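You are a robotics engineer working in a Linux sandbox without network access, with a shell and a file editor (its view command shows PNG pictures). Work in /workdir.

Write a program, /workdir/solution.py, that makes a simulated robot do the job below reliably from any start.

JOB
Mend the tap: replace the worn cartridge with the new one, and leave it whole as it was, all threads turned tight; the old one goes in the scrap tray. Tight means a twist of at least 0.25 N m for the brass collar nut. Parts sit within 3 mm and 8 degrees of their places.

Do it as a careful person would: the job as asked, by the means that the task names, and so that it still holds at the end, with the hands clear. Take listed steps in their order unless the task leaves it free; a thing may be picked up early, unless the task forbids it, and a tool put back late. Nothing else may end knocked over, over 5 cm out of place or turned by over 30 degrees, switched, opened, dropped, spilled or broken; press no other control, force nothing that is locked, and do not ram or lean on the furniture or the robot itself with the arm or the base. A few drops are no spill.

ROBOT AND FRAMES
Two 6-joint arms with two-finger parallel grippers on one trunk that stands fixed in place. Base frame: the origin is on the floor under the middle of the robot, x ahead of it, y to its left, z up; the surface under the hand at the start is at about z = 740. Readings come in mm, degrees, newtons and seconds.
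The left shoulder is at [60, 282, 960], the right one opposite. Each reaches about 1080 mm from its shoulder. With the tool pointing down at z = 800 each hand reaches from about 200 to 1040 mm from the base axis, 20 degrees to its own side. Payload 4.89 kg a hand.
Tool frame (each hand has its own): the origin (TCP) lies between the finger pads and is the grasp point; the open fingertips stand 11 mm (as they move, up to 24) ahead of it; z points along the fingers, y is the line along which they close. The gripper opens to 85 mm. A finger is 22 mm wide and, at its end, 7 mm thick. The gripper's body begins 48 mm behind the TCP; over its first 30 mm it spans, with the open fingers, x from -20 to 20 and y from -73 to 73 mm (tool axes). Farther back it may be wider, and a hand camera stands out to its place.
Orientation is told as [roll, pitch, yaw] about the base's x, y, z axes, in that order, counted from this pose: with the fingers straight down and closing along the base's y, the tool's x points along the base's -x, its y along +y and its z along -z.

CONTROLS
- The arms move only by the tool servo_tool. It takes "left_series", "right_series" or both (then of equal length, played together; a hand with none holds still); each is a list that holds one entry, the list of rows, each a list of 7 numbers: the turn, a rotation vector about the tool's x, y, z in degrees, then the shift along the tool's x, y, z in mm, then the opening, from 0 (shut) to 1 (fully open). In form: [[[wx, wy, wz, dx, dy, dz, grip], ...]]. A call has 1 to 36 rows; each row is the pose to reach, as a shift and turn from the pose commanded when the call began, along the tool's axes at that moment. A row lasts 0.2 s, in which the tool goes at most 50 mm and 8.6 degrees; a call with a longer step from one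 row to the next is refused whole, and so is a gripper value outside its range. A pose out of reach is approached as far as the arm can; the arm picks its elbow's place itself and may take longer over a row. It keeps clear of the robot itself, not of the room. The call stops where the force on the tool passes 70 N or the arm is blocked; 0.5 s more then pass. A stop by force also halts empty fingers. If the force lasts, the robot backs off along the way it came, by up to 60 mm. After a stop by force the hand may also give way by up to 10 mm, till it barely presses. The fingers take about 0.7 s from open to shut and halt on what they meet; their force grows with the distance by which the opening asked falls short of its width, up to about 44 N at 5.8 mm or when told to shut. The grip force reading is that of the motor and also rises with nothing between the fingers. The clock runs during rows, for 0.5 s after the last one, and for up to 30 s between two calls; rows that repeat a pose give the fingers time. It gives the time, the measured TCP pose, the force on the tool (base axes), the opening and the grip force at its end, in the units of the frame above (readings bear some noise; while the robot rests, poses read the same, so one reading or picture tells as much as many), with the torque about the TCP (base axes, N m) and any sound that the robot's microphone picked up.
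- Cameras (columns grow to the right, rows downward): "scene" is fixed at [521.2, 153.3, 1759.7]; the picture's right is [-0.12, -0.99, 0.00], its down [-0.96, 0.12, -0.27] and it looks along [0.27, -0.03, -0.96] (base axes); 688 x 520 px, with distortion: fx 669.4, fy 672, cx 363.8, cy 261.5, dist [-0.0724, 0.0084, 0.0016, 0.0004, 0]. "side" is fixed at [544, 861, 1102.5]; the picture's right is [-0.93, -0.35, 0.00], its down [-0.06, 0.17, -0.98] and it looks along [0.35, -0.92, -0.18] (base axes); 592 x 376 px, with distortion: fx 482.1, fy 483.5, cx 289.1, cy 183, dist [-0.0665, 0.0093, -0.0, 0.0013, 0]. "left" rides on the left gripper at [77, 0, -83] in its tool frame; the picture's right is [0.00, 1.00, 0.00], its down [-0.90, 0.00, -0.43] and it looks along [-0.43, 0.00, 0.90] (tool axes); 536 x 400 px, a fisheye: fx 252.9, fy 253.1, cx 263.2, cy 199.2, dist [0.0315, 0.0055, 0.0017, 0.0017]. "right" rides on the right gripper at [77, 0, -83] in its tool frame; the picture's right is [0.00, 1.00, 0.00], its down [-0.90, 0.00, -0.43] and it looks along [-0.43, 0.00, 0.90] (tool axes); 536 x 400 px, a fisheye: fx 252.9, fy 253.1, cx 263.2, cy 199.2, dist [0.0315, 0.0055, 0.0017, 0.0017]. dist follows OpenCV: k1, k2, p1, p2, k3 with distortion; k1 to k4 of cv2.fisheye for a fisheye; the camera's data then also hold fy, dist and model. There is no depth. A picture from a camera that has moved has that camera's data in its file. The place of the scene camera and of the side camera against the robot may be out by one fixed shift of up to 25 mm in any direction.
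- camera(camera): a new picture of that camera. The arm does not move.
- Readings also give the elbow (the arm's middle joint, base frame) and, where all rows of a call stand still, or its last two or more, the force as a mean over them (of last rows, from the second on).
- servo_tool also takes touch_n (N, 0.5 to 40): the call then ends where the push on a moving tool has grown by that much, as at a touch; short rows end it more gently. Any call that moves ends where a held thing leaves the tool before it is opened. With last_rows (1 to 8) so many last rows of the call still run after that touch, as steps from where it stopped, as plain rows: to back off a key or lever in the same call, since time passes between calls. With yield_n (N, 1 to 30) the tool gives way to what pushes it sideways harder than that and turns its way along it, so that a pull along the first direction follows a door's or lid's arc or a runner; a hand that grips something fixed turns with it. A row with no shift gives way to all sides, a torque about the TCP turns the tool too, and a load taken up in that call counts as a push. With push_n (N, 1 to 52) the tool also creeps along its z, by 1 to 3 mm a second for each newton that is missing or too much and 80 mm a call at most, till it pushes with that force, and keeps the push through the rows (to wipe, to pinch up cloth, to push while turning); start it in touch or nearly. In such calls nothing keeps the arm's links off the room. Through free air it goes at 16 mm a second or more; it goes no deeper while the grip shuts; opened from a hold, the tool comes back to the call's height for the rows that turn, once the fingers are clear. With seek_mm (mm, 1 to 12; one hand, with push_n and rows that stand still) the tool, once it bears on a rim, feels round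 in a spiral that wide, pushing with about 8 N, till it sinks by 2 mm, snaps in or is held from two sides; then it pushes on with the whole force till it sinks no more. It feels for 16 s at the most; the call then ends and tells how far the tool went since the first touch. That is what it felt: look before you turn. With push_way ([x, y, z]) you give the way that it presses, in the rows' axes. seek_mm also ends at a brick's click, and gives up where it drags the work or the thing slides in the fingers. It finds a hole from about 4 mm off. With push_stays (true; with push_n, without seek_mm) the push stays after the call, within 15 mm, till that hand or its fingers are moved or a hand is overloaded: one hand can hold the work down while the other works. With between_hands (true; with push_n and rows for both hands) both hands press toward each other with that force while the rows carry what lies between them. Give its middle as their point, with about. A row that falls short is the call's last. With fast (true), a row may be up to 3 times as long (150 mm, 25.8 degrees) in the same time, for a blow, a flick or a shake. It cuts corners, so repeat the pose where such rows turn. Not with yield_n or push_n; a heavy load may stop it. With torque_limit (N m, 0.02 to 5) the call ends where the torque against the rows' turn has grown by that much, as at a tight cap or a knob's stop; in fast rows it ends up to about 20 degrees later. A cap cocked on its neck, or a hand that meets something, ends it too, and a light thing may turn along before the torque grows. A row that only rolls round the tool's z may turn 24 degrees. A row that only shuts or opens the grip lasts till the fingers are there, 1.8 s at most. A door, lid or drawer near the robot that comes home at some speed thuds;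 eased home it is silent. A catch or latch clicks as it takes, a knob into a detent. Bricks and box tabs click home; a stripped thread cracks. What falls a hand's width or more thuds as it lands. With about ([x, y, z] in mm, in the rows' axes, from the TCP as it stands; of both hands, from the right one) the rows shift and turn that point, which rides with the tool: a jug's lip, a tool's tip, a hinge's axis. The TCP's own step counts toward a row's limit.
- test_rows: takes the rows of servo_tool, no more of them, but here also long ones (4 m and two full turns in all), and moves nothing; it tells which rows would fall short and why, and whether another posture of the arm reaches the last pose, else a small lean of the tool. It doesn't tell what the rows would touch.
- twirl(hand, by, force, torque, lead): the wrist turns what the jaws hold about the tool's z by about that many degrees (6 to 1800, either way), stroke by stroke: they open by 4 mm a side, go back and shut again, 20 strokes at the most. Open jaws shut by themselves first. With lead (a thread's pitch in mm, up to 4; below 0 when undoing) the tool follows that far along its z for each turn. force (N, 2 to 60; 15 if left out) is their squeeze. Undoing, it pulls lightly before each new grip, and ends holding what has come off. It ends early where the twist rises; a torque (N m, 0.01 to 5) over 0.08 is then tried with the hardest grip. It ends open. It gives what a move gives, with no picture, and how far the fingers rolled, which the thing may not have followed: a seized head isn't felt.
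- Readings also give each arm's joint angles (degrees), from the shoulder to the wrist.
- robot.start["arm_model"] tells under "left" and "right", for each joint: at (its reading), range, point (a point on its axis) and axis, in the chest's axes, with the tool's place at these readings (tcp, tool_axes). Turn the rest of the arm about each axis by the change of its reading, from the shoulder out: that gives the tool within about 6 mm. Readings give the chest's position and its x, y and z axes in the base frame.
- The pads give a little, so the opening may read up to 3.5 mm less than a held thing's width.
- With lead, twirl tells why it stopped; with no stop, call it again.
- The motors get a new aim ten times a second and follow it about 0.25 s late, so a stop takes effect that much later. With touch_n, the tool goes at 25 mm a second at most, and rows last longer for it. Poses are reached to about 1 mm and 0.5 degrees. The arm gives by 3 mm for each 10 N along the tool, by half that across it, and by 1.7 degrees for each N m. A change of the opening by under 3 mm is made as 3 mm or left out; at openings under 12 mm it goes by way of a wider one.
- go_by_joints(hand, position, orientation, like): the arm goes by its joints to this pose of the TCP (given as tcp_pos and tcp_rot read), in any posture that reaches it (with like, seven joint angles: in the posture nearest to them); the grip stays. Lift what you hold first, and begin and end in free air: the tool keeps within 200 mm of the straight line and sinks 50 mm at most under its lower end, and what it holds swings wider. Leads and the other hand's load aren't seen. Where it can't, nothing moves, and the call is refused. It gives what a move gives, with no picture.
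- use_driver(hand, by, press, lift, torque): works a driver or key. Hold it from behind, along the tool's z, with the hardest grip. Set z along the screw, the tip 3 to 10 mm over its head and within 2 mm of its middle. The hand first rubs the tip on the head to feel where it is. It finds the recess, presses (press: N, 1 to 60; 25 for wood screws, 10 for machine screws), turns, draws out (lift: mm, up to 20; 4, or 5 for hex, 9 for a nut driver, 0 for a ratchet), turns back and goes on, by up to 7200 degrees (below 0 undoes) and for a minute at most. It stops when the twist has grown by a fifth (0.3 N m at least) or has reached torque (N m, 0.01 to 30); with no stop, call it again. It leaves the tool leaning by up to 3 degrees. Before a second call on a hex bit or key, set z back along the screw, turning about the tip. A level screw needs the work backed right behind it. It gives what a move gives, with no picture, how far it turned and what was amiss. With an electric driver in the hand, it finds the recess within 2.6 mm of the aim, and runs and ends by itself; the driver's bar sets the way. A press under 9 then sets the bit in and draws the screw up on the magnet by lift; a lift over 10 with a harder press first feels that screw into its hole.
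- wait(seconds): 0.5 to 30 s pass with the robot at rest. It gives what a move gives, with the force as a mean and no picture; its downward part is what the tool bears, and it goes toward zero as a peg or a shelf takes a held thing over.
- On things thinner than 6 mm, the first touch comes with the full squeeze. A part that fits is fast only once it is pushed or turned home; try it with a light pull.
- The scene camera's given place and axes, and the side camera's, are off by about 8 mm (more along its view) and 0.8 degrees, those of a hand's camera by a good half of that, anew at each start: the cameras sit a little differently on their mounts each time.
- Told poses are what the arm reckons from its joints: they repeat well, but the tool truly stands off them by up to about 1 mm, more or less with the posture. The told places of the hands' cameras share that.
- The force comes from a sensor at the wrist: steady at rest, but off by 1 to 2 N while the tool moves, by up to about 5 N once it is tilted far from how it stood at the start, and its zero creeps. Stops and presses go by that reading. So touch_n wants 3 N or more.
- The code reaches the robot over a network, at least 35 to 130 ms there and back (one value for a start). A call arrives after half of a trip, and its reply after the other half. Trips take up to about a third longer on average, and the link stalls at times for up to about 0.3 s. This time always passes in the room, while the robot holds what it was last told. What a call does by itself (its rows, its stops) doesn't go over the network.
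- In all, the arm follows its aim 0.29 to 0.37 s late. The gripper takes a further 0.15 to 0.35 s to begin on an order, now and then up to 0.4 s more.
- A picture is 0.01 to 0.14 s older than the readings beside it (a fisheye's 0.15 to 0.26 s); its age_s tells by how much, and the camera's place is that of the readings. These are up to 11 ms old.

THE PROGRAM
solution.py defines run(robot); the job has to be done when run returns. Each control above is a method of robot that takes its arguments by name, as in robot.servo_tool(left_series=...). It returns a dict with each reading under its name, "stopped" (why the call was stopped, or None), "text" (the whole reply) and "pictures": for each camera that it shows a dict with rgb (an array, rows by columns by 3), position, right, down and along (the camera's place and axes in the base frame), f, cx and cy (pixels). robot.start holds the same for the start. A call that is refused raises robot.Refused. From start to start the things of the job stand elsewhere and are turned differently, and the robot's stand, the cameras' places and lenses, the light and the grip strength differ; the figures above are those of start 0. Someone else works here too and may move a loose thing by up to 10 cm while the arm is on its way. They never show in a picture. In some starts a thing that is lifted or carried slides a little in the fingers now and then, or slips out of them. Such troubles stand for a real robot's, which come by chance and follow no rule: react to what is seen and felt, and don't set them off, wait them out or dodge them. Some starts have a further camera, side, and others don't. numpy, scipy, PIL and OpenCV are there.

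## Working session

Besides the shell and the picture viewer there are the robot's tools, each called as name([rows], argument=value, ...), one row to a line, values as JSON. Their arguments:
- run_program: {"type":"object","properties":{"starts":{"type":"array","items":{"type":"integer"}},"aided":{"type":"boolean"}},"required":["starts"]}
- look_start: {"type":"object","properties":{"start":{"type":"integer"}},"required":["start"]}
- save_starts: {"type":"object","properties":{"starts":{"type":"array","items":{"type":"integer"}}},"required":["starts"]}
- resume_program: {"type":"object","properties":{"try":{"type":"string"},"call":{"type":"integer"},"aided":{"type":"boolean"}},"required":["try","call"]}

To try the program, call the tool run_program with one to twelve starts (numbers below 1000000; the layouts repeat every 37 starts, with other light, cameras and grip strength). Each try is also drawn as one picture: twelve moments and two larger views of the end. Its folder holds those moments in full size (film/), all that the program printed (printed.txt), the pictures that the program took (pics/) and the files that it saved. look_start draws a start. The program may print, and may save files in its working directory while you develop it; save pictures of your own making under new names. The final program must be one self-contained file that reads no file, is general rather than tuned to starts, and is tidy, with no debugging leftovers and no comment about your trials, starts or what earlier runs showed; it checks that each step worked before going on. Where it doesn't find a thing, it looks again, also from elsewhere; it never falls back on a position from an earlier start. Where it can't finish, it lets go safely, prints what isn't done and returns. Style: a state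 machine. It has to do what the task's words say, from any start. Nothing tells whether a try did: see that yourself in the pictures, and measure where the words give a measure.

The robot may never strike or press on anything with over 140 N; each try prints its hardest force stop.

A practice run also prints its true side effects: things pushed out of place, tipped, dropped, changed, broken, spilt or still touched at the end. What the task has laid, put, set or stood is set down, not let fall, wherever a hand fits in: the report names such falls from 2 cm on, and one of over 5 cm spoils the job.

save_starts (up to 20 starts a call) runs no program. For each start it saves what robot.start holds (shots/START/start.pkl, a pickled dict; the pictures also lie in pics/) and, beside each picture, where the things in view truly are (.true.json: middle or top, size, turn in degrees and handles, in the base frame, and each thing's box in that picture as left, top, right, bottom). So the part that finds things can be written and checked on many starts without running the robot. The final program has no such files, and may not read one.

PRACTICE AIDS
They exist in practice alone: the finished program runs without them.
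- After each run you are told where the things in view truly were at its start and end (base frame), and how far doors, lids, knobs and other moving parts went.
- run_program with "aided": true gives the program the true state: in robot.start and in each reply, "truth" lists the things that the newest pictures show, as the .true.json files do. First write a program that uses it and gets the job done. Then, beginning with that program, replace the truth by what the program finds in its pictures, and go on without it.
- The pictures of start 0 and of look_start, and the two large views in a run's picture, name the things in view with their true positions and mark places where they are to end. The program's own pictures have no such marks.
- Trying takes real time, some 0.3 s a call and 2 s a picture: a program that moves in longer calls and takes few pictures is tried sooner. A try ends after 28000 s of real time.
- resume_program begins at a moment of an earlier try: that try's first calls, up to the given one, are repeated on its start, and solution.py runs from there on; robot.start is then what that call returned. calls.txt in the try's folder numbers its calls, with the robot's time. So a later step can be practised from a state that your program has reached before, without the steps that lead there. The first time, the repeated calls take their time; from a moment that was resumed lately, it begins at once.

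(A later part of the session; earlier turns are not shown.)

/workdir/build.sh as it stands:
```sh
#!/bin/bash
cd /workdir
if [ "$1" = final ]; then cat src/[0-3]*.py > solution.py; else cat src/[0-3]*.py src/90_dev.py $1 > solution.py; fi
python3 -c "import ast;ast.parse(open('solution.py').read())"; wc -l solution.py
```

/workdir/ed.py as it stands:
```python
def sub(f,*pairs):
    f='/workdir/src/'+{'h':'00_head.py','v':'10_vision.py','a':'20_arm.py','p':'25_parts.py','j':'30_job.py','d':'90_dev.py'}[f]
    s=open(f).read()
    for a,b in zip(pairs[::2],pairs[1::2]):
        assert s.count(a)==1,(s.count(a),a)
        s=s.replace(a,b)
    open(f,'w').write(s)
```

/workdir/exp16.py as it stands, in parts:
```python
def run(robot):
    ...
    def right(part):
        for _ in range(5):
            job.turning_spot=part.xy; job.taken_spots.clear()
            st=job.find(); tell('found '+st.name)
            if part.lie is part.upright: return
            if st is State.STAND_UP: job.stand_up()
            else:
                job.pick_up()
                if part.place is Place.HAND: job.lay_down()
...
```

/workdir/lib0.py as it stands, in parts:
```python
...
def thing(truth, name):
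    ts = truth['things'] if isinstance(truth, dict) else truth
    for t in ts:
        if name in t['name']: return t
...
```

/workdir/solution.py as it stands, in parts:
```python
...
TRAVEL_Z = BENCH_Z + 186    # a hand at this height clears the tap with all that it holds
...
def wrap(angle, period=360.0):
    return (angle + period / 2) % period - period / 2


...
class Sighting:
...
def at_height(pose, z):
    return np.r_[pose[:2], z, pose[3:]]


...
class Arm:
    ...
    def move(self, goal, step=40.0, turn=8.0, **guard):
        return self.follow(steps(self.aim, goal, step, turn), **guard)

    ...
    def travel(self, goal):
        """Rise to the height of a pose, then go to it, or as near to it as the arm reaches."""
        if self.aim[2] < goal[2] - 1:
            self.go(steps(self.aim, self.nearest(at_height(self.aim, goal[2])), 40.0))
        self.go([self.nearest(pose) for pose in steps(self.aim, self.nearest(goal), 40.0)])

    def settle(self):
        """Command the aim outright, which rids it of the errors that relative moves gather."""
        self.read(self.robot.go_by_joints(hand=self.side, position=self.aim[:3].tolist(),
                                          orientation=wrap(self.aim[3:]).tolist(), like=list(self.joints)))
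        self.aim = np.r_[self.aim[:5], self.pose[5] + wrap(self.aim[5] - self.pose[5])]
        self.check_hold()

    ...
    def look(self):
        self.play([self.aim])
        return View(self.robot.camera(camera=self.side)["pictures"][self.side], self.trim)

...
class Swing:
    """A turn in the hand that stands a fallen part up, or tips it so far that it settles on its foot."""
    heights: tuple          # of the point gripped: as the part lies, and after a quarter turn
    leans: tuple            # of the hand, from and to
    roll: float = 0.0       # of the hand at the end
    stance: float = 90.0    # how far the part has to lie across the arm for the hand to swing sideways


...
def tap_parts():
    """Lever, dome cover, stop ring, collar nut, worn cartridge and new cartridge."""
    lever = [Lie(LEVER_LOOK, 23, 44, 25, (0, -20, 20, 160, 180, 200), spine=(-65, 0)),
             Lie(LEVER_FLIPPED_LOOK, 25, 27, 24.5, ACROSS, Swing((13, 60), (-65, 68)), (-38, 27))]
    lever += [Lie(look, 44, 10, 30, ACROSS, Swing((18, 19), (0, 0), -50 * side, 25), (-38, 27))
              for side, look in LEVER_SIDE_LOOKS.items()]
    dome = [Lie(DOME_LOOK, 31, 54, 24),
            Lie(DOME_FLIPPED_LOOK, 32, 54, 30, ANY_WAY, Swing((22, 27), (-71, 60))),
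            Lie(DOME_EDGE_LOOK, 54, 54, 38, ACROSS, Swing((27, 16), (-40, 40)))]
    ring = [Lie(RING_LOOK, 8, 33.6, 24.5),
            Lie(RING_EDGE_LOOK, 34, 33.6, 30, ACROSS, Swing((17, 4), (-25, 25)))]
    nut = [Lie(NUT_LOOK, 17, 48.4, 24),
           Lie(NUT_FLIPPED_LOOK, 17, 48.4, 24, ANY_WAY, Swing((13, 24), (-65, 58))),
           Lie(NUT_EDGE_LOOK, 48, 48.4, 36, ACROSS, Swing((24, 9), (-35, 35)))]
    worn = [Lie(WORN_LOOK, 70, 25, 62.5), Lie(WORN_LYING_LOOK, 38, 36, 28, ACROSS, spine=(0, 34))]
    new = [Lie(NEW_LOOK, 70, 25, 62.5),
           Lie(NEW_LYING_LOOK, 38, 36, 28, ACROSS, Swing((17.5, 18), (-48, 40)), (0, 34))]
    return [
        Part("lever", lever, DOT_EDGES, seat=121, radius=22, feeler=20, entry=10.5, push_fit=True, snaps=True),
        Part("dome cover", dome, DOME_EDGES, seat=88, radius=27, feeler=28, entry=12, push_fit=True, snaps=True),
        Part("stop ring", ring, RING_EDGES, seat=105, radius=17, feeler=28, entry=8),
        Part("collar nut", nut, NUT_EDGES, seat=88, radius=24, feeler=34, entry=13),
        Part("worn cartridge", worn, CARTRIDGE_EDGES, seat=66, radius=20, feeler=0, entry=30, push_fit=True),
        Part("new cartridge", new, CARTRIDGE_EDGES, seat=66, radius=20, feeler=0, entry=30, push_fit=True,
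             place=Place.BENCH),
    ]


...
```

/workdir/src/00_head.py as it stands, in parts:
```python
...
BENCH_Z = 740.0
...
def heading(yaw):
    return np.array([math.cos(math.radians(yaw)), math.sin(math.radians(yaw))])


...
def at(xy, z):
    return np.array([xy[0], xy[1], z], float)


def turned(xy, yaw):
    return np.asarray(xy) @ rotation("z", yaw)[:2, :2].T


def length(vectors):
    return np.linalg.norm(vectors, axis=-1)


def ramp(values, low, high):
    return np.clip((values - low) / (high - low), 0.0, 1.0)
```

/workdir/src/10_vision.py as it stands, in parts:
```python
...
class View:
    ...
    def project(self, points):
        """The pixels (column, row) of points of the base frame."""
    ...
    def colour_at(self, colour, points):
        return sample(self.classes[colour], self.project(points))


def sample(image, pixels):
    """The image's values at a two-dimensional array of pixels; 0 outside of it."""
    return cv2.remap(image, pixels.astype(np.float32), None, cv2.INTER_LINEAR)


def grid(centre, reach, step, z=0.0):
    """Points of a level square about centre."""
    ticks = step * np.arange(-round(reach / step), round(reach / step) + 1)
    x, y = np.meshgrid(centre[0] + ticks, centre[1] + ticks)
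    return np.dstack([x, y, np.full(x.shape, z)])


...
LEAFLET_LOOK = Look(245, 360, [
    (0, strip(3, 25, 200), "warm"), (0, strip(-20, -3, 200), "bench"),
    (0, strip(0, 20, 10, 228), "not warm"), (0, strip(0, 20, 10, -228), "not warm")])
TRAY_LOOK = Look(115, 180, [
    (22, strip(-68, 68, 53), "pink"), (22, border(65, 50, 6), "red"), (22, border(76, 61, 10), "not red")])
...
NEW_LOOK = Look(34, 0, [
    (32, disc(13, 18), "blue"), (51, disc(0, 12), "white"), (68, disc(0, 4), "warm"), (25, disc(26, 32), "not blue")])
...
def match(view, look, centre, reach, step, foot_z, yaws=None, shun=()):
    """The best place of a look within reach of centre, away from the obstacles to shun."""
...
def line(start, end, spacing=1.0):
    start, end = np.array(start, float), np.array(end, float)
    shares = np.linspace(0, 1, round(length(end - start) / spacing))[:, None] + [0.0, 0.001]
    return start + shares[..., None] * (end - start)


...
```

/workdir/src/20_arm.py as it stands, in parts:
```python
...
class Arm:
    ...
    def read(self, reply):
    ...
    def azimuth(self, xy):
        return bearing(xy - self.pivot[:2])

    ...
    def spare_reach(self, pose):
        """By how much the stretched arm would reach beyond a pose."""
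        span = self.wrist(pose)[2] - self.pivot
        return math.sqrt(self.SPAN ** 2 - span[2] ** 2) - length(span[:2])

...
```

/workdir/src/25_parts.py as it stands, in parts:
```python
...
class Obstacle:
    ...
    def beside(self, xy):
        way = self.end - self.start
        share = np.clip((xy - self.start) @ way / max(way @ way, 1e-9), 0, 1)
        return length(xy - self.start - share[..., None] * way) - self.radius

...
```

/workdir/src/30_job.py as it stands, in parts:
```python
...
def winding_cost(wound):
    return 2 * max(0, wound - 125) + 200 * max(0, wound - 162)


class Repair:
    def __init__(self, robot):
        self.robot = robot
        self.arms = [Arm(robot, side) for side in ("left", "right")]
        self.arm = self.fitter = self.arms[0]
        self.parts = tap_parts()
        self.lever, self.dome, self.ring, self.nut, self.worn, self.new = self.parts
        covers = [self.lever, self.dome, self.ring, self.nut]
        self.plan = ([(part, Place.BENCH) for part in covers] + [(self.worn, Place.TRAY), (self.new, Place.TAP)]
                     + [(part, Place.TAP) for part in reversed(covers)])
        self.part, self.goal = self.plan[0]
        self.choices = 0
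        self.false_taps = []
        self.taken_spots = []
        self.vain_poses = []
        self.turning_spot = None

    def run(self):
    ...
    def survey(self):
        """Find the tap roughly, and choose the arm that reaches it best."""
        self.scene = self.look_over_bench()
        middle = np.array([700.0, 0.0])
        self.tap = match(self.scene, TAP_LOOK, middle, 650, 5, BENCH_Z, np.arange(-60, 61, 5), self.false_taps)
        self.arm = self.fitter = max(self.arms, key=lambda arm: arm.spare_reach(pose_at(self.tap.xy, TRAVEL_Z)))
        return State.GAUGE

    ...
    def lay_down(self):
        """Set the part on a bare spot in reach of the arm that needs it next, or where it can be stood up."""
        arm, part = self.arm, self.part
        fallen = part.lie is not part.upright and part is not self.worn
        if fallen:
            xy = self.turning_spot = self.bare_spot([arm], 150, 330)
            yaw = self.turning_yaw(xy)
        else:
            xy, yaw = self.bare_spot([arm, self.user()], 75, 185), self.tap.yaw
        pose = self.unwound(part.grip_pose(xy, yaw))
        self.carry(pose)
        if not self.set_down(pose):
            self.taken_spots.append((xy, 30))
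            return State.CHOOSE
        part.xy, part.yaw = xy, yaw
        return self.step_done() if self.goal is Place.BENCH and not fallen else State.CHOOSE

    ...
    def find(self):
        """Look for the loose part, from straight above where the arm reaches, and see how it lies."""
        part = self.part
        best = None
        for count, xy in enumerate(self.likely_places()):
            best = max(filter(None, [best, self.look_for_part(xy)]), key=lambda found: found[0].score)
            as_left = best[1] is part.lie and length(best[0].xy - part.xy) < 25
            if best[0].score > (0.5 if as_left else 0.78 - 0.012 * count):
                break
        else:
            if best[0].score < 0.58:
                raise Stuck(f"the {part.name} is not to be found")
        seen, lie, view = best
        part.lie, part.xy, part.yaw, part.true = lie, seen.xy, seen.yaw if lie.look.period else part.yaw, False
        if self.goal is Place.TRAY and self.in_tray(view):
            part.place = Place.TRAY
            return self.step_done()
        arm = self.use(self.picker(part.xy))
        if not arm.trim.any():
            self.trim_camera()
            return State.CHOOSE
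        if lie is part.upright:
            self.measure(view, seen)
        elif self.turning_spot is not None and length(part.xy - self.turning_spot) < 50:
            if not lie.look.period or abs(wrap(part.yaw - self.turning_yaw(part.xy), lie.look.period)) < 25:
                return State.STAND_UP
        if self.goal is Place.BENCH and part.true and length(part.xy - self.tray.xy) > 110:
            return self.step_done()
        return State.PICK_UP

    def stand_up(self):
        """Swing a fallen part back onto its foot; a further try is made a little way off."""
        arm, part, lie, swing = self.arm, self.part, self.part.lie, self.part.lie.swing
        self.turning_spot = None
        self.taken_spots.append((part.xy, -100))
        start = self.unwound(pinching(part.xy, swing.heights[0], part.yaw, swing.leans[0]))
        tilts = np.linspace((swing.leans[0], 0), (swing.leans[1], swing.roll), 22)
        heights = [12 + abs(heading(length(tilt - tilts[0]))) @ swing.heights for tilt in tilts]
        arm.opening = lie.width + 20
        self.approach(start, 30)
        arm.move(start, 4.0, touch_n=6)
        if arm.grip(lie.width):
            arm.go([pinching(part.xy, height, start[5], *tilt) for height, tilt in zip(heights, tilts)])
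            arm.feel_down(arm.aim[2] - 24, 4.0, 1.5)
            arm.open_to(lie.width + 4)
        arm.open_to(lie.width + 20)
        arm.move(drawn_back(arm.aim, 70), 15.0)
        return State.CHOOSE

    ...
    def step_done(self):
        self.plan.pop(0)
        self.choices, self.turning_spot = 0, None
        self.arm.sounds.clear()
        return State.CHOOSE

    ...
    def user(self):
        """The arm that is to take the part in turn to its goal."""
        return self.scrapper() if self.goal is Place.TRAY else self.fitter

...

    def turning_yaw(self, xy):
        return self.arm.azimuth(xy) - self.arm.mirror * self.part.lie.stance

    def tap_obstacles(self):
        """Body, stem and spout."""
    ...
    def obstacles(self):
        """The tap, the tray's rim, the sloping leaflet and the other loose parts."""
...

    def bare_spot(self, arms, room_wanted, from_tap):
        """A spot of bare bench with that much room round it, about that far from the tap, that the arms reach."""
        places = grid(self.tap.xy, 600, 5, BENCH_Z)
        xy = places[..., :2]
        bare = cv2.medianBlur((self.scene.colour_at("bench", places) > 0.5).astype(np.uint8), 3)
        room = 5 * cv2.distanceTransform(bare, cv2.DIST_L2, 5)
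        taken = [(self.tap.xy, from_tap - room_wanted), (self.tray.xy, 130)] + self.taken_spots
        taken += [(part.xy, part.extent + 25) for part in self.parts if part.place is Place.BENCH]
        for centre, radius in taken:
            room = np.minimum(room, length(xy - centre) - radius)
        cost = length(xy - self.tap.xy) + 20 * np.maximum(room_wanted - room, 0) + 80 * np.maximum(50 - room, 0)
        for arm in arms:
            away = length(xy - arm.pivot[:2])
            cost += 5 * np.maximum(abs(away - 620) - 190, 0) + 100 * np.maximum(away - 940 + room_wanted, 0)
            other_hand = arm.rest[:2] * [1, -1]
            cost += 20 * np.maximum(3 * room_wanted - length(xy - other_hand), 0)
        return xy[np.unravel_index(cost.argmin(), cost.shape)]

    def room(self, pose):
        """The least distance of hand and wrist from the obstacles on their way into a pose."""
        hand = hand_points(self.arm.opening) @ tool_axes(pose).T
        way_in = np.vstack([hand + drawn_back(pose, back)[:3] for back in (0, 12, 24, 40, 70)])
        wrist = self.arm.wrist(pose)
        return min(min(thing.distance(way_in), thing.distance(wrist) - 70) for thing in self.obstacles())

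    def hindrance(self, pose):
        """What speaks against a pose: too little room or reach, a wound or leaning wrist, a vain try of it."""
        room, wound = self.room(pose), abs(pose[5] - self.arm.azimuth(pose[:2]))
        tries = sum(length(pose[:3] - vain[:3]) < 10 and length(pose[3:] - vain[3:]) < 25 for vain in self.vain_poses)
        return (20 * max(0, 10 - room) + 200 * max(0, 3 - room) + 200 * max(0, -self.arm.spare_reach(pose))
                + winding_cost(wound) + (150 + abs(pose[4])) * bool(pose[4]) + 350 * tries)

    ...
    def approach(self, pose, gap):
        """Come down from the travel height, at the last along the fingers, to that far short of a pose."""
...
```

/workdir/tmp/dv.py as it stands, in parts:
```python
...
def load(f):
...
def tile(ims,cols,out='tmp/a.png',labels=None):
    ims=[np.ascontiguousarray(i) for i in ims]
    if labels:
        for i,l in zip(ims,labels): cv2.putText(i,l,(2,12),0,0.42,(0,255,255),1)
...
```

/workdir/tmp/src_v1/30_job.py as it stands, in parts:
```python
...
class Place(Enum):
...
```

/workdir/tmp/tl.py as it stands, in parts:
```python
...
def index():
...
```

run_program(starts=[1,2,13,34,21], aided=true)

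```text
start 1: the program crashed; ended at 311 s after 139 calls; force stops 0; side effects: none; picture: runs/027_start1/film.png
truly, at the start (base frame, mm): new cartridge middle [736.0, -120.0, 775.0], turned -109.0 degrees; chrome dome cover middle [777.0, 50.0, 844.0], turned -98.0 degrees; chrome tap lever middle [746.0, 55.0, 875.0], turned -98.0 degrees; scrap tray inside top [606.0, -44.0, 744.0], turned -55.0 degrees; scrap tray middle [606.0, -44.0, 751.0], turned -55.0 degrees
truly, at the end (base frame, mm): new cartridge middle [736.0, -120.0, 775.0], turned -109.0 degrees; red stop ring middle [552.0, 401.0, 758.0], turned 179.0 degrees; brass collar nut middle [777.0, 50.0, 837.0], turned -98.0 degrees; chrome dome cover middle [618.0, 160.0, 756.0], turned -85.0 degrees; chrome tap lever middle [776.0, 349.0, 754.0], turned -3.0 degrees; worn cartridge middle [776.0, 51.0, 841.0], turned -98.0 degrees; scrap tray inside top [606.0, -44.0, 744.0], turned -55.0 degrees
Traceback (most recent call last):
  File "solution.py", line 1440, in run
    if part is not job.dome: knock(Swing((12,r),(-50,40)),up.width); right(part)
                                                                     ~~~~~^^^^^^
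  File "solution.py", line 1414, in right
    st=job.find(); tell('found '+st.name)
  File "solution.py", line 1392, in wrapped
    r = f(s, *a, **k)
  File "solution.py", line 900, in find
    if not lie.look.period or abs(wrap(part.yaw - self.turning_yaw(part.xy), lie.look.period)) < 25:
                                                  ~~~~~~~~~~~~~~~~^^^^^^^^^
  File "solution.py", line 1085, in turning_yaw
    return self.arm.azimuth(xy) - self.arm.mirror * self.part.lie.stance
                                                    ^^^^^^^^^^^^^^^^^^^^
AttributeError: 'Lie' object has no attribute 'stance'

start 2: the program crashed; ended at 259 s after 122 calls; force stops 0; side effects: none; picture: runs/027_start2/film.png
truly, at the start (base frame, mm): new cartridge middle [588.0, -63.0, 775.0], turned 8.0 degrees; chrome dome cover middle [756.0, 66.0, 844.0], turned -101.0 degrees; chrome tap lever middle [725.0, 72.0, 875.0], turned -101.0 degrees; scrap tray inside top [718.0, -126.0, 744.0], turned 17.0 degrees; scrap tray middle [718.0, -126.0, 751.0], turned 17.0 degrees
truly, at the end (base frame, mm): new cartridge middle [588.0, -63.0, 775.0], turned 8.0 degrees; red stop ring middle [556.0, 447.0, 758.0], turned -176.0 degrees; brass collar nut middle [756.0, 66.0, 837.0], turned -101.0 degrees; chrome dome cover middle [572.0, 66.0, 756.0], turned -101.0 degrees; chrome tap lever middle [754.0, 365.0, 754.0], turned -2.0 degrees; worn cartridge middle [754.0, 67.0, 841.0], turned -101.0 degrees; scrap tray inside top [718.0, -126.0, 744.0], turned 17.0 degrees
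Traceback (most recent call last):
  File "solution.py", line 1440, in run
    if part is not job.dome: knock(Swing((12,r),(-50,40)),up.width); right(part)
                                                                     ~~~~~^^^^^^
  File "solution.py", line 1414, in right
    st=job.find(); tell('found '+st.name)
  File "solution.py", line 1392, in wrapped
    r = f(s, *a, **k)
  File "solution.py", line 900, in find
    if not lie.look.period or abs(wrap(part.yaw - self.turning_yaw(part.xy), lie.look.period)) < 25:
                                                  ~~~~~~~~~~~~~~~~^^^^^^^^^
  File "solution.py", line 1085, in turning_yaw
    return self.arm.azimuth(xy) - self.arm.mirror * self.part.lie.stance
                                                    ^^^^^^^^^^^^^^^^^^^^
AttributeError: 'Lie' object has no attribute 'stance'

start 13: the program crashed; ended at 102 s after 56 calls; force stops 0; side effects: none; picture: runs/027_start13/film.png
truly, at the start (base frame, mm): new cartridge middle [737.0, 114.0, 775.0], turned 66.0 degrees; chrome dome cover middle [723.0, 278.0, 844.0], turned -85.0 degrees; chrome tap lever middle [692.0, 276.0, 875.0], turned -85.0 degrees; scrap tray inside top [652.0, -77.0, 744.0], turned -57.0 degrees; scrap tray middle [652.0, -77.0, 751.0], turned -57.0 degrees
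truly, at the end (base frame, mm): new cartridge middle [737.0, 114.0, 775.0], turned 66.0 degrees; red stop ring middle [723.0, 278.0, 849.0], turned -85.0 degrees; chrome dome cover middle [723.0, 278.0, 844.0], turned -85.0 degrees; chrome tap lever middle [730.0, 582.0, 751.0], turned 14.0 degrees; worn cartridge middle [722.0, 278.0, 841.0], turned -85.0 degrees; scrap tray inside top [652.0, -77.0, 744.0], turned -57.0 degrees; tape measure middle [1006.0, 724.0, 773.0], turned -100.0 degrees; tap leaflet middle [968.0, 341.0, 873.0], turned -94.0 degrees; enamel mug middle [943.0, 879.0, 780.0], turned -55.0 degrees
Traceback (most recent call last):
  File "solution.py", line 1435, in run
    knock(Swing((19,60),(-68,68)),27,-38,180); right(part)
                                               ~~~~~^^^^^^
  File "solution.py", line 1414, in right
    st=job.find(); tell('found '+st.name)
  File "solution.py", line 1392, in wrapped
    r = f(s, *a, **k)
  File "solution.py", line 900, in find
    if not lie.look.period or abs(wrap(part.yaw - self.turning_yaw(part.xy), lie.look.period)) < 25:
                                                  ~~~~~~~~~~~~~~~~^^^^^^^^^
  File "solution.py", line 1085, in turning_yaw
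    return self.arm.azimuth(xy) - self.arm.mirror * self.part.lie.stance
                                                    ^^^^^^^^^^^^^^^^^^^^
AttributeError: 'Lie' object has no attribute 'stance'

start 34: the program crashed; ended at 107 s after 57 calls; force stops 0; side effects: none; picture: runs/027_start34/film.png
truly, at the start (base frame, mm): new cartridge middle [766.0, -232.0, 775.0], turned 123.0 degrees; chrome dome cover middle [748.0, -73.0, 844.0], turned -102.0 degrees; chrome tap lever middle [717.0, -67.0, 875.0], turned -102.0 degrees; scrap tray inside top [642.0, -359.0, 744.0], turned -73.0 degrees; scrap tray middle [642.0, -359.0, 751.0], turned -73.0 degrees
truly, at the end (base frame, mm): new cartridge middle [766.0, -232.0, 775.0], turned 123.0 degrees; red stop ring middle [748.0, -73.0, 849.0], turned -102.0 degrees; chrome dome cover middle [748.0, -73.0, 844.0], turned -102.0 degrees; chrome tap lever middle [424.0, -143.0, 751.0], turned -146.0 degrees; worn cartridge middle [747.0, -73.0, 841.0], turned -102.0 degrees; scrap tray inside top [642.0, -359.0, 744.0], turned -73.0 degrees; scrap tray middle [642.0, -359.0, 751.0], turned -73.0 degrees
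Traceback (most recent call last):
  File "solution.py", line 1435, in run
    knock(Swing((19,60),(-68,68)),27,-38,180); right(part)
                                               ~~~~~^^^^^^
  File "solution.py", line 1414, in right
    st=job.find(); tell('found '+st.name)
  File "solution.py", line 1392, in wrapped
    r = f(s, *a, **k)
  File "solution.py", line 900, in find
    if not lie.look.period or abs(wrap(part.yaw - self.turning_yaw(part.xy), lie.look.period)) < 25:
                                                  ~~~~~~~~~~~~~~~~^^^^^^^^^
  File "solution.py", line 1085, in turning_yaw
    return self.arm.azimuth(xy) - self.arm.mirror * self.part.lie.stance
                                                    ^^^^^^^^^^^^^^^^^^^^
AttributeError: 'Lie' object has no attribute 'stance'

start 21: the program crashed; ended at 307 s after 139 calls; force stops 0; side effects: none; picture: runs/027_start21/film.png
truly, at the start (base frame, mm): new cartridge middle [816.0, -49.0, 775.0], turned -12.0 degrees; chrome dome cover middle [820.0, 68.0, 844.0], turned -98.0 degrees; chrome tap lever middle [788.0, 72.0, 875.0], turned -98.0 degrees; scrap tray inside top [700.0, -164.0, 744.0], turned 96.0 degrees; scrap tray middle [700.0, -164.0, 751.0], turned 96.0 degrees
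truly, at the end (base frame, mm): new cartridge middle [816.0, -49.0, 775.0], turned -12.0 degrees; red stop ring middle [596.0, 415.0, 757.0], turned -180.0 degrees; brass collar nut middle [820.0, 68.0, 837.0], turned -98.0 degrees; chrome dome cover middle [635.0, 68.0, 756.0], turned -115.0 degrees; chrome tap lever middle [820.0, 367.0, 754.0], turned -1.0 degrees; worn cartridge middle [818.0, 68.0, 841.0], turned -99.0 degrees; scrap tray inside top [700.0, -164.0, 744.0], turned 96.0 degrees
Traceback (most recent call last):
  File "solution.py", line 1440, in run
    if part is not job.dome: knock(Swing((12,r),(-50,40)),up.width); right(part)
                                                                     ~~~~~^^^^^^
  File "solution.py", line 1414, in right
    st=job.find(); tell('found '+st.name)
  File "solution.py", line 1392, in wrapped
    r = f(s, *a, **k)
  File "solution.py", line 900, in find
    if not lie.look.period or abs(wrap(part.yaw - self.turning_yaw(part.xy), lie.look.period)) < 25:
                                                  ~~~~~~~~~~~~~~~~^^^^^^^^^
  File "solution.py", line 1085, in turning_yaw
    return self.arm.azimuth(xy) - self.arm.mirror * self.part.lie.stance
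                                                    ^^^^^^^^^^^^^^^^^^^^
AttributeError: 'Lie' object has no attribute 'stance'
```

```bash
cd /workdir && for s in 1 2 13 34 21; do grep "EXP" runs/027_start$s/log.txt | cut -c5-70 | tr -d "',()" | sed 's/found//; s/foot//' | tr '\n' ';'; echo; echo; done
```

```text
lever EXC Blocked tilt 0  740.0 lie False 44;dome  STAND_UP tilt 180  740.0 lie 1 76;dome  PICK_UP tilt 0  740.0 lie 0 94;

lever EXC Blocked tilt 0  740.0 lie False 45;dome  PICK_UP tilt 0  740.0 lie 0 77;





lever EXC Blocked tilt 0  740.0 lie False 44;dome  STAND_UP None lie 1 76;dome  PICK_UP tilt 0  740.0 lie 0 94;
```

```bash
cd /workdir && sed -i 's/self.part.lie.stance/self.part.lie.swing.stance/' src/30_job.py; for s in 1 2 21; do grep -B3 "lever EXC" runs/027_start$s/log.txt | sed 's/  */ /g' | cut -c1-330; done; ./ln 027_start1 80 88 "spot\|PIC" | cut -c1-140; which pyflakes pylint flake8 pycodestyle ruff
```

```text
 42 t75 l travel<approach [770.8 263.5 925.3] [ -0.3 68. -93.4] F [1 4 2] Tz 0.02 w 47.2 | part x-117.2 y-0.1 h185.3 yaw-180 tilt0 foot740 
 43 t76 l settle<approach [770.9 263.2 925.7] [ -0.1 68. -93.2] F [1 4 2] Tz 0.03 w 47.2 | part x-117.5 y0.2 h185.7 yaw-180 tilt0 foot740 
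 44 t82 l approach<stand_up {'touch_n': 10} [772.1 265.4 835.8] [ 3.4 67.5 -90. ] F [1 4 1] Tz 0.0 w 47.2 | part x-115.1 y5.5 h95.8 yaw177 tilt0 foot740 stopped in row 25 (left hand): the arm was blocked (hand on something outside) {'the left wrist leant on something, up to 81 N': '', 'hardest press of base, trunk or arm so far'
EXP lever EXC Blocked() ('tilt', 0, 'foot', 740.0) lie False 44
 43 t75 l travel<approach [751.7 278.4 925.9] [ -0.3 68.1 -92. ] F [-2 1 0] Tz -0.25 w 47.2 | part x-118.1 y-0.7 h185.9 yaw-180 tilt0 foot740 
 44 t76 l settle<approach [751.8 278.5 925.9] [ -0.2 68.1 -92. ] F [-2 1 0] Tz -0.25 w 47.2 | part x-118.0 y-0.8 h185.9 yaw-180 tilt0 foot740 
 45 t82 l approach<stand_up {'touch_n': 10} [753.2 280.9 838.6] [ 3. 67.7 -89. ] F [-2 0 -1] Tz -0.37 w 47.2 | part x-115.5 y3.9 h98.6 yaw177 tilt0 foot740 stopped in row 24 (left hand): the arm was blocked (hand on something outside) {'the left wrist leant on something, up to 81 N': '', 'hardest press of base, trunk or arm so f
EXP lever EXC Blocked() ('tilt', 0, 'foot', 740.0) lie False 45
 42 t75 l travel<approach [816.3 280.4 926.3] [ 0.1 68.1 -91.3] F [5 0 0] Tz 0.61 w 47.3 | part x-118.2 y1.6 h186.3 yaw-180 tilt0 foot740 
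 43 t76 l settle<approach [816. 280.3 926. ] [ 0. 68. -91.4] F [4 0 1] Tz 0.6 w 47.3 | part x-118.3 y1.7 h186.0 yaw-180 tilt0 foot740 
 44 t82 l approach<stand_up {'touch_n': 10} [817.7 283.4 837.1] [ 4.4 67.6 -87.5] F [ 4 -1 0] Tz 0.58 w 47.3 | part x-114.9 y7.9 h97.1 yaw176 tilt0 foot740 stopped in row 25 (left hand): the arm was blocked (hand on something outside) {'the left wrist leant on something, up to 80 N': '', 'hardest press of base, trunk or arm so f
EXP lever EXC Blocked() ('tilt', 0, 'foot', 740.0) lie False 44
 80 approach<stand_up [551.3 386. 776.9] [ 0.4 70.9 -90.6] F [1 3 2] w 74.8 | x-43.0 y1.2 h36.9 yaw-0 tilt180 foot740 {'hardest press of bas
 81 stand_up<right [551.8 413.8 767.1] [ 0.5 70.9 -90.5] F [0 3 2] w 74.8 | x-15.2 y1.1 h27.1 yaw-0 tilt180 foot740 {'hardest press of base,
 82 open_to<grip [551.8 413.8 767.3] [ 0.5 70.9 -90.6] F [0 3 2] w 54.0 | x-16.2 y0.0 h27.3 yaw-0 tilt180 foot740 {'hardest press of base, t
 83 stand_up<right [552.7 443.2 794.5] [ 0.4 -60.1 -91.4] F [-1 0 -2] w 54.0 | x19.2 y-0.2 h34.5 yaw0 tilt49 foot760 {'hardest press of base
 84 feel_down<stand_up [552.8 442.7 774.7] [ 0.3 -60.1 -91.3] F [-1 0 -2] w 54.0 | x18.7 y-0.4 h34.7 yaw0 tilt49 foot740 TOUCH {'hardest pre
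 85 open_to<stand_up [552.8 442.7 774.7] [ 0.3 -60.1 -91.3] F [-1 0 -1] w 58.0 | x-15.3 y-1.1 h34.7 yaw13 tilt0 foot740 {'hardest press of b
 86 open_to<stand_up [552.8 442.7 774.7] [ 0.3 -60.1 -91.3] F [-1 0 -2] w 74.0 | x-15.3 y-1.1 h34.7 yaw13 tilt0 foot740 {'hardest press of b
 87 stand_up<right [553.9 503.7 809.8] [ 0.3 -60.1 -91.3] F [-1 0 -2] w 74.0 | x45.7 y-0.9 h69.8 yaw13 tilt0 foot740 {'hardest press of base
== FIND dome cover
 88 travel<look_from_above [553.6 503.3 925.7] [ 0.3 -59.9 -91.3] F [-1 0 -2] w 74.0 | x45.3 y-0.6 h185.7 yaw13 tilt0 foot740 {'hardest preswhich: no pyflakes in (/usr/local/sbin:/usr/local/bin:/usr/sbin:/usr/bin:/sbin:/bin)
which: no pylint in (/usr/local/sbin:/usr/local/bin:/usr/sbin:/usr/bin:/sbin:/bin)
which: no flake8 in (/usr/local/sbin:/usr/local/bin:/usr/sbin:/usr/bin:/sbin:/bin)
which: no pycodestyle in (/usr/local/sbin:/usr/local/bin:/usr/sbin:/usr/bin:/sbin:/bin)
which: no ruff in (/usr/local/sbin:/usr/local/bin:/usr/sbin:/usr/bin:/sbin:/bin)
```

```bash
cd /workdir && python3 - <<'E'
from ed import sub
s=open('src/30_job.py').read()
a=s.index('    def bare_spot'); b=s.index('    def room(')
s=s[:a]+'''    def bare_spot(self, arms, swinging):
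        """A spot of bare bench near the tap that the arms reach; for swinging, with room for the wrist."""
        places = grid(self.tap.xy, 700, 5, BENCH_Z)
        xy = places[..., :2]
        bare = cv2.medianBlur((self.scene.colour_at("bench", places) > 0.5).astype(np.uint8), 3)
        room = open_bench = 5 * cv2.distanceTransform(bare, cv2.DIST_L2, 5)
        taken = [(self.tap.xy, 110), (self.tray.xy, 130)] + self.taken_spots
        taken += [(part.xy, part.extent + 25) for part in self.parts if part.place is Place.BENCH]
        for centre, radius in taken:
            room = np.minimum(room, length(xy - centre) - radius)
        wanted = 120 if swinging else 75
        cost = length(xy - self.tap.xy) + 20 * lack(room, wanted) + 80 * lack(room, 50)
        for arm in arms:
            away, other_hand = length(xy - arm.pivot[:2]), arm.rest[:2] * [1, -1]
            cost += 5 * lack(190, abs(away - 620)) + 100 * lack(940 - away, wanted)
            cost += 20 * lack(length(xy - other_hand), 500 if swinging else 225)
        if swinging:
            outward = xy - self.arm.pivot[:2]
            for aside in range(-320, 321, 80):
                wrist = xy + aside * turned(outward, 90) / (length(outward)[..., None] + 1)
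                cost += lack(sample(open_bench, (wrist - xy[0, 0]) / 5), 80)
                cost += 20 * sum(lack(thing.beside(wrist), 90) for thing in self.obstacles() if thing.top > 40)
        return xy[np.unravel_index(cost.argmin(), cost.shape)]

'''+s[b:]
open('src/30_job.py','w').write(s)
sub('j','''        if fallen:
            xy = self.turning_spot = self.bare_spot([arm], 150, 330)
            yaw = self.turning_yaw(xy)
        else:
            xy, yaw = self.bare_spot([arm, self.user()], 75, 185), self.tap.yaw
''','''        if fallen:
            xy = self.turning_spot = self.bare_spot([arm], swinging=True)
            yaw = self.turning_yaw(xy)
        else:
            xy, yaw = self.bare_spot([arm, self.user()], swinging=False), self.tap.yaw
''','(part.xy, -100)','(part.xy, -80)',
'''    return 2 * max(0, wound - 125) + 200 * max(0, wound - 162)''','''    return 2 * lack(125, wound) + 200 * lack(162, wound)''',
'''20 * max(0, 10 - room) + 200 * max(0, 3 - room) + 200 * max(0, -self.arm.spare_reach(pose))''','''20 * lack(room, 10) + 200 * lack(room, 3) + 200 * lack(self.arm.spare_reach(pose), 0)''')
sub('h','''def ramp(''','''def lack(given, wanted):
    return np.maximum(wanted - given, 0)


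def ramp(''')
E
cat > tmp/bs.py <<'E'
exec(open('tmp/dv.py').read())
class R: start=pickle.load(open(sorted(glob.glob('shots/*/start.pkl'))[0],'rb'))
ims=[];lab=[]
for run_ in sorted(glob.glob('runs/025_*'))+sorted(glob.glob('runs/018_*')):
    d=load(glob.glob(run_+'/*survey*')[0]); j=Repair(R); j.look_over_bench=lambda: d['v']; j.survey(); tap=j.tap
    j.tray = match(j.scene, TRAY_LOOK, tap.xy, 650, 6, BENCH_Z); j.new.xy = match(j.scene, NEW_LOOK, tap.xy, 450, 2.5, BENCH_Z).xy
    j.leaflet = match(j.scene, LEAFLET_LOOK, tap.xy, 300, 5, BENCH_Z, tap.yaw + np.arange(-40, 41, 2.5))
    im=np.ascontiguousarray(d['pic']['rgb'][...,::-1]); P=lambda xy: tuple(d['v'].project(at(xy,740)).astype(int))
    for p in j.parts[:4]:
        j.part=p; p.xy=j.bare_spot([j.arm]*2,False); p.place=Place.BENCH; p.yaw=tap.yaw; cv2.circle(im,P(p.xy),12,(255,0,255),-1)
    j.part.place=Place.HAND; xy=j.bare_spot([j.arm],True); h=heading(j.arm.azimuth(xy)-90*j.arm.mirror)
    cv2.line(im,P(xy-290*h),P(xy+320*h),(0,255,255),4); cv2.circle(im,P(xy),12,(0,255,255),-1); cv2.circle(im,P(xy+310*h),45,(0,255,255),3)
    ims.append(cv2.resize(im,None,fx=0.36,fy=0.36,interpolation=cv2.INTER_AREA)); lab.append(run_[5:]+j.arm.side)
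tile(ims,6,labels=lab)
E
python3 tmp/bs.py
```

```text
Traceback (most recent call last):
  File "/workdir/tmp/bs.py", line 5, in <module>
    d=load(glob.glob(run_+'/*survey*')[0]); j=Repair(R); j.look_over_bench=lambda: d['v']; j.survey(); tap=j.tap
           ~~~~~~~~~~~~~~~~~~~~~~~~~~~^^^
IndexError: list index out of range
```

View /workdir/tmp/a.png

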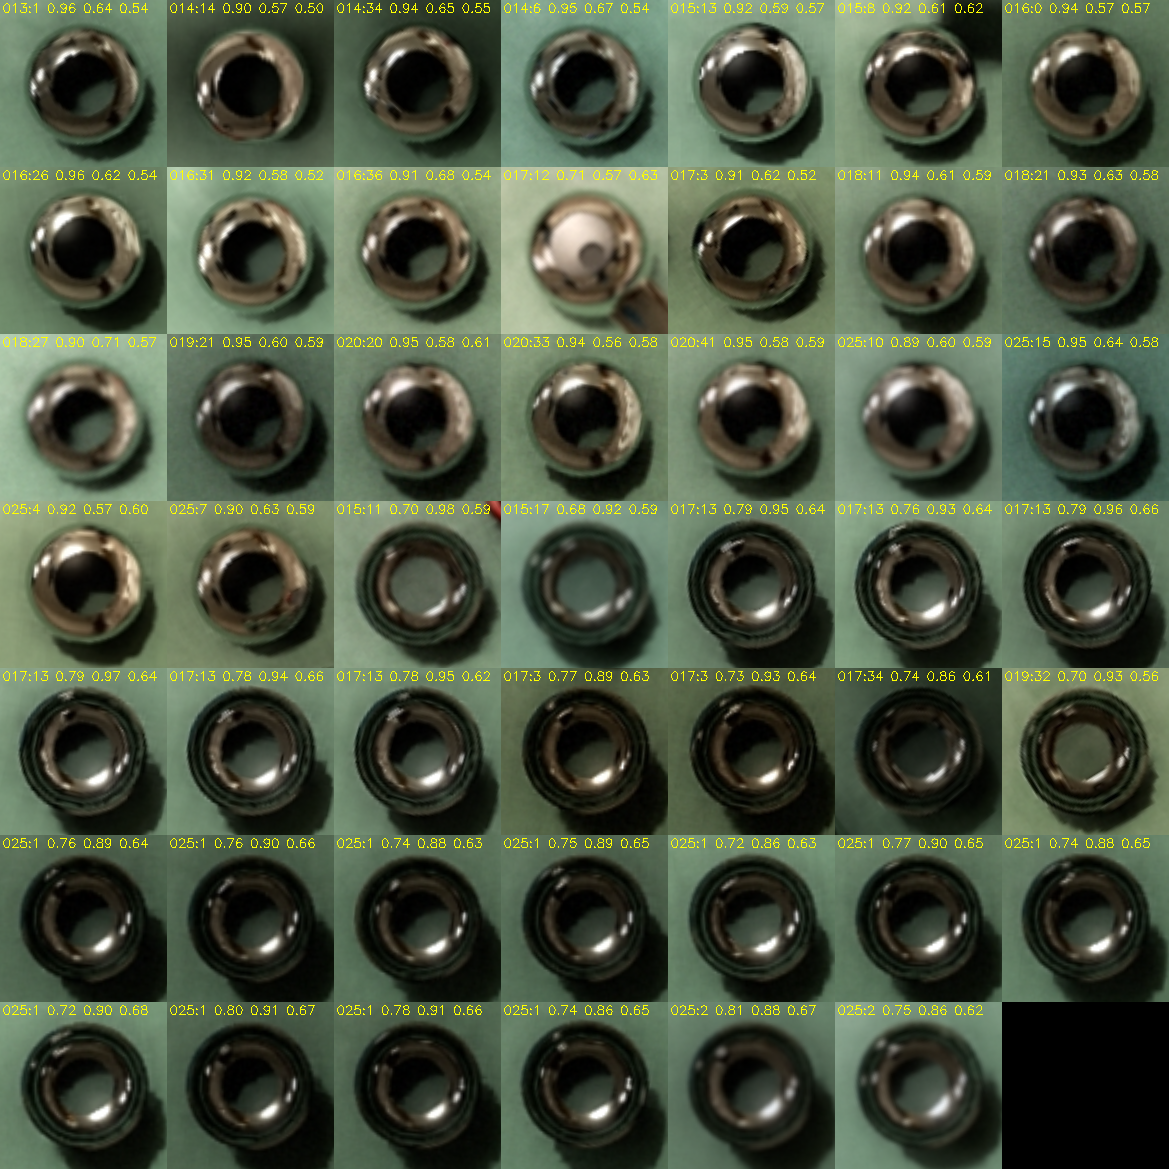

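```bash
cd /workdir && sed -i "s#glob.glob(run_+'/\*survey\*')\[0\]#sorted(glob.glob(run_+'/*.pkl'))[0]#" tmp/bs.py && python3 tmp/bs.py && echo ok
```

```text
ok
```

View /workdir/tmp/a.png

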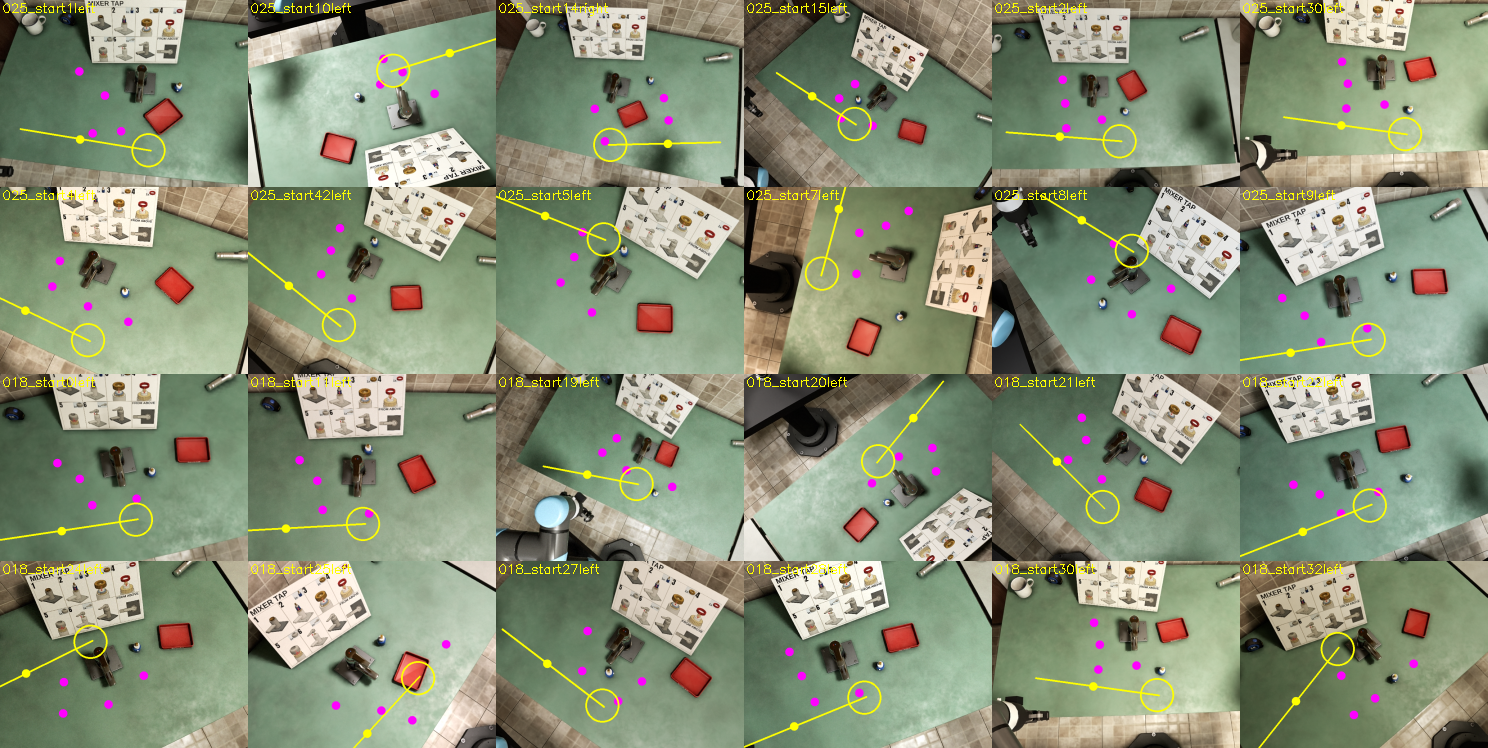

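```bash
cd /workdir && python3 - <<'E'
from ed import sub
s=open('src/30_job.py').read()
a=s.index('    def bare_spot'); b=s.index('    def room(')
s=s[:a]+'''    def rate_spots(self, arms, wanted):
        """A grid of spots, the bare bench round each, and what speaks against it for a part that wants room."""
        places = grid(self.tap.xy, 700, 5, BENCH_Z)
        xy = places[..., :2]
        bare = cv2.medianBlur((self.scene.colour_at("bench", places) > 0.5).astype(np.uint8), 3)
        room = bare = 5 * cv2.distanceTransform(bare, cv2.DIST_L2, 5)
        taken = [(self.tap.xy, 110), (self.tray.xy, 130)] + self.taken_spots
        taken += [(part.xy, part.extent + 25) for part in self.parts if part.place is Place.BENCH]
        for centre, radius in taken:
            room = np.minimum(room, length(xy - centre) - radius)
        cost = length(xy - self.tap.xy) + 20 * lack(room, wanted) + 80 * lack(room, 50)
        for arm in arms:
            away = length(xy - arm.pivot[:2])
            cost += 5 * lack(190, abs(away - 620)) + 100 * lack(940 - away, wanted)
        return xy, bare, cost

    def bare_spot(self):
        """A spot and yaw for the part near the tap, in reach of this arm and of the one that needs it next."""
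        xy, _, cost = self.rate_spots([self.arm, self.user()], 75)
        return xy[np.unravel_index(cost.argmin(), cost.shape)], self.tap.yaw

    def swing_spot(self):
        """A spot and yaw for the fallen part at which the wrist has room to swing across the arm."""
        arm = self.arm
        xy, bare, cost = self.rate_spots([arm], 120)
        outward = (xy - arm.pivot[:2]) / (length(xy - arm.pivot[:2])[..., None] + 1)
        ways = -arm.mirror * np.array([90, 65, 115])
        costs = np.array([cost, cost + 100, cost + 100])
        for (number, way), aside in itertools.product(enumerate(ways), range(-260, 261, 65)):
            wrist = xy + aside * turned(outward, way)
            costs[number] += 2 * lack(sample(bare, (wrist - xy[0, 0]) / 5), 80)
            costs[number] += 20 * lack(length(wrist - arm.rest[:2] * [1, -1]), 300)
            costs[number] += sum(lack(thing.beside(wrist), 100) * min(thing.top, 100) / 2 for thing in self.obstacles())
        number, row, column = np.unravel_index(costs.argmin(), costs.shape)
        spot_yaw = arm.azimuth(xy[row, column]) + ways[number]
        return xy[row, column], spot_yaw + 90 * arm.mirror * bool(self.part.lie.swing.roll)

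'''+s[b:]
open('src/30_job.py','w').write(s)
sub('j','''        if fallen:
            xy = self.turning_spot = self.bare_spot([arm], swinging=True)
            yaw = self.turning_yaw(xy)
        else:
            xy, yaw = self.bare_spot([arm, self.user()], swinging=False), self.tap.yaw
''','''        xy, yaw = self.swing_spot() if fallen else self.bare_spot()
        self.laid_for_swing = Sighting(xy, yaw) if fallen else None
''','''    def turning_yaw(self, xy):
        return self.arm.azimuth(xy) - self.arm.mirror * self.part.lie.swing.stance

''','','''        self.vain_poses = []
        self.turning_spot = None''','''        self.vain_poses = []
        self.laid_for_swing = None''','''        self.turning_spot = None
        self.taken''','''        self.laid_for_swing = None
        self.taken''','self.choices, self.turning_spot = 0, None','self.choices, self.laid_for_swing = 0, None',
'''        elif self.turning_spot is not None and length(part.xy - self.turning_spot) < 50:
            if not lie.look.period or abs(wrap(part.yaw - self.turning_yaw(part.xy), lie.look.period)) < 25:
''','''        elif self.laid_for_swing and length(part.xy - self.laid_for_swing.xy) < 30:
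            if abs(wrap(part.yaw - self.laid_for_swing.yaw, 180)) < 20:
''','''        self.approach(start, 30)
        arm.move(start, 4.0, touch_n=6)
''','''        arm.travel(at_height(start, TRAVEL_Z))
        arm.settle()
        arm.move(start, 5.0, touch_n=6)
''')
sub('p','''    stance: float = 90.0    # how far the part has to lie across the arm for the hand to swing sideways
''','','-50 * side, 25)','-50 * side)')
E
sed -i 's/j.bare_spot(\[j.arm\]\*2,False)/j.bare_spot()[0]/; s/xy=j.bare_spot(\[j.arm\],True); h=.*/j.part.lie=j.part.lies[1]; t0=time.time(); xy,yw=j.swing_spot(); dt=time.time()-t0; h=heading(yw)/; s/xy+310\*h/xy+245*h/; s/xy+320\*h/xy+245*h/; s/xy-290\*h/xy-260*h/' tmp/bs.py; echo 'print(dt)' >> tmp/bs.py; python3 tmp/bs.py
sed -i 's/job.turning_spot=part.xy;/job.laid_for_swing=Sighting(xy,yaw);/; s/        xy=job.turning_spot=.*/        part.lie=part.lies[1]; xy,yaw=job.swing_spot(); part.lie=part.upright/' exp16.py; ./build.sh exp16.py; grep -n turning_ solution.py
```

```text
1.5304796695709229
1463 solution.py
```

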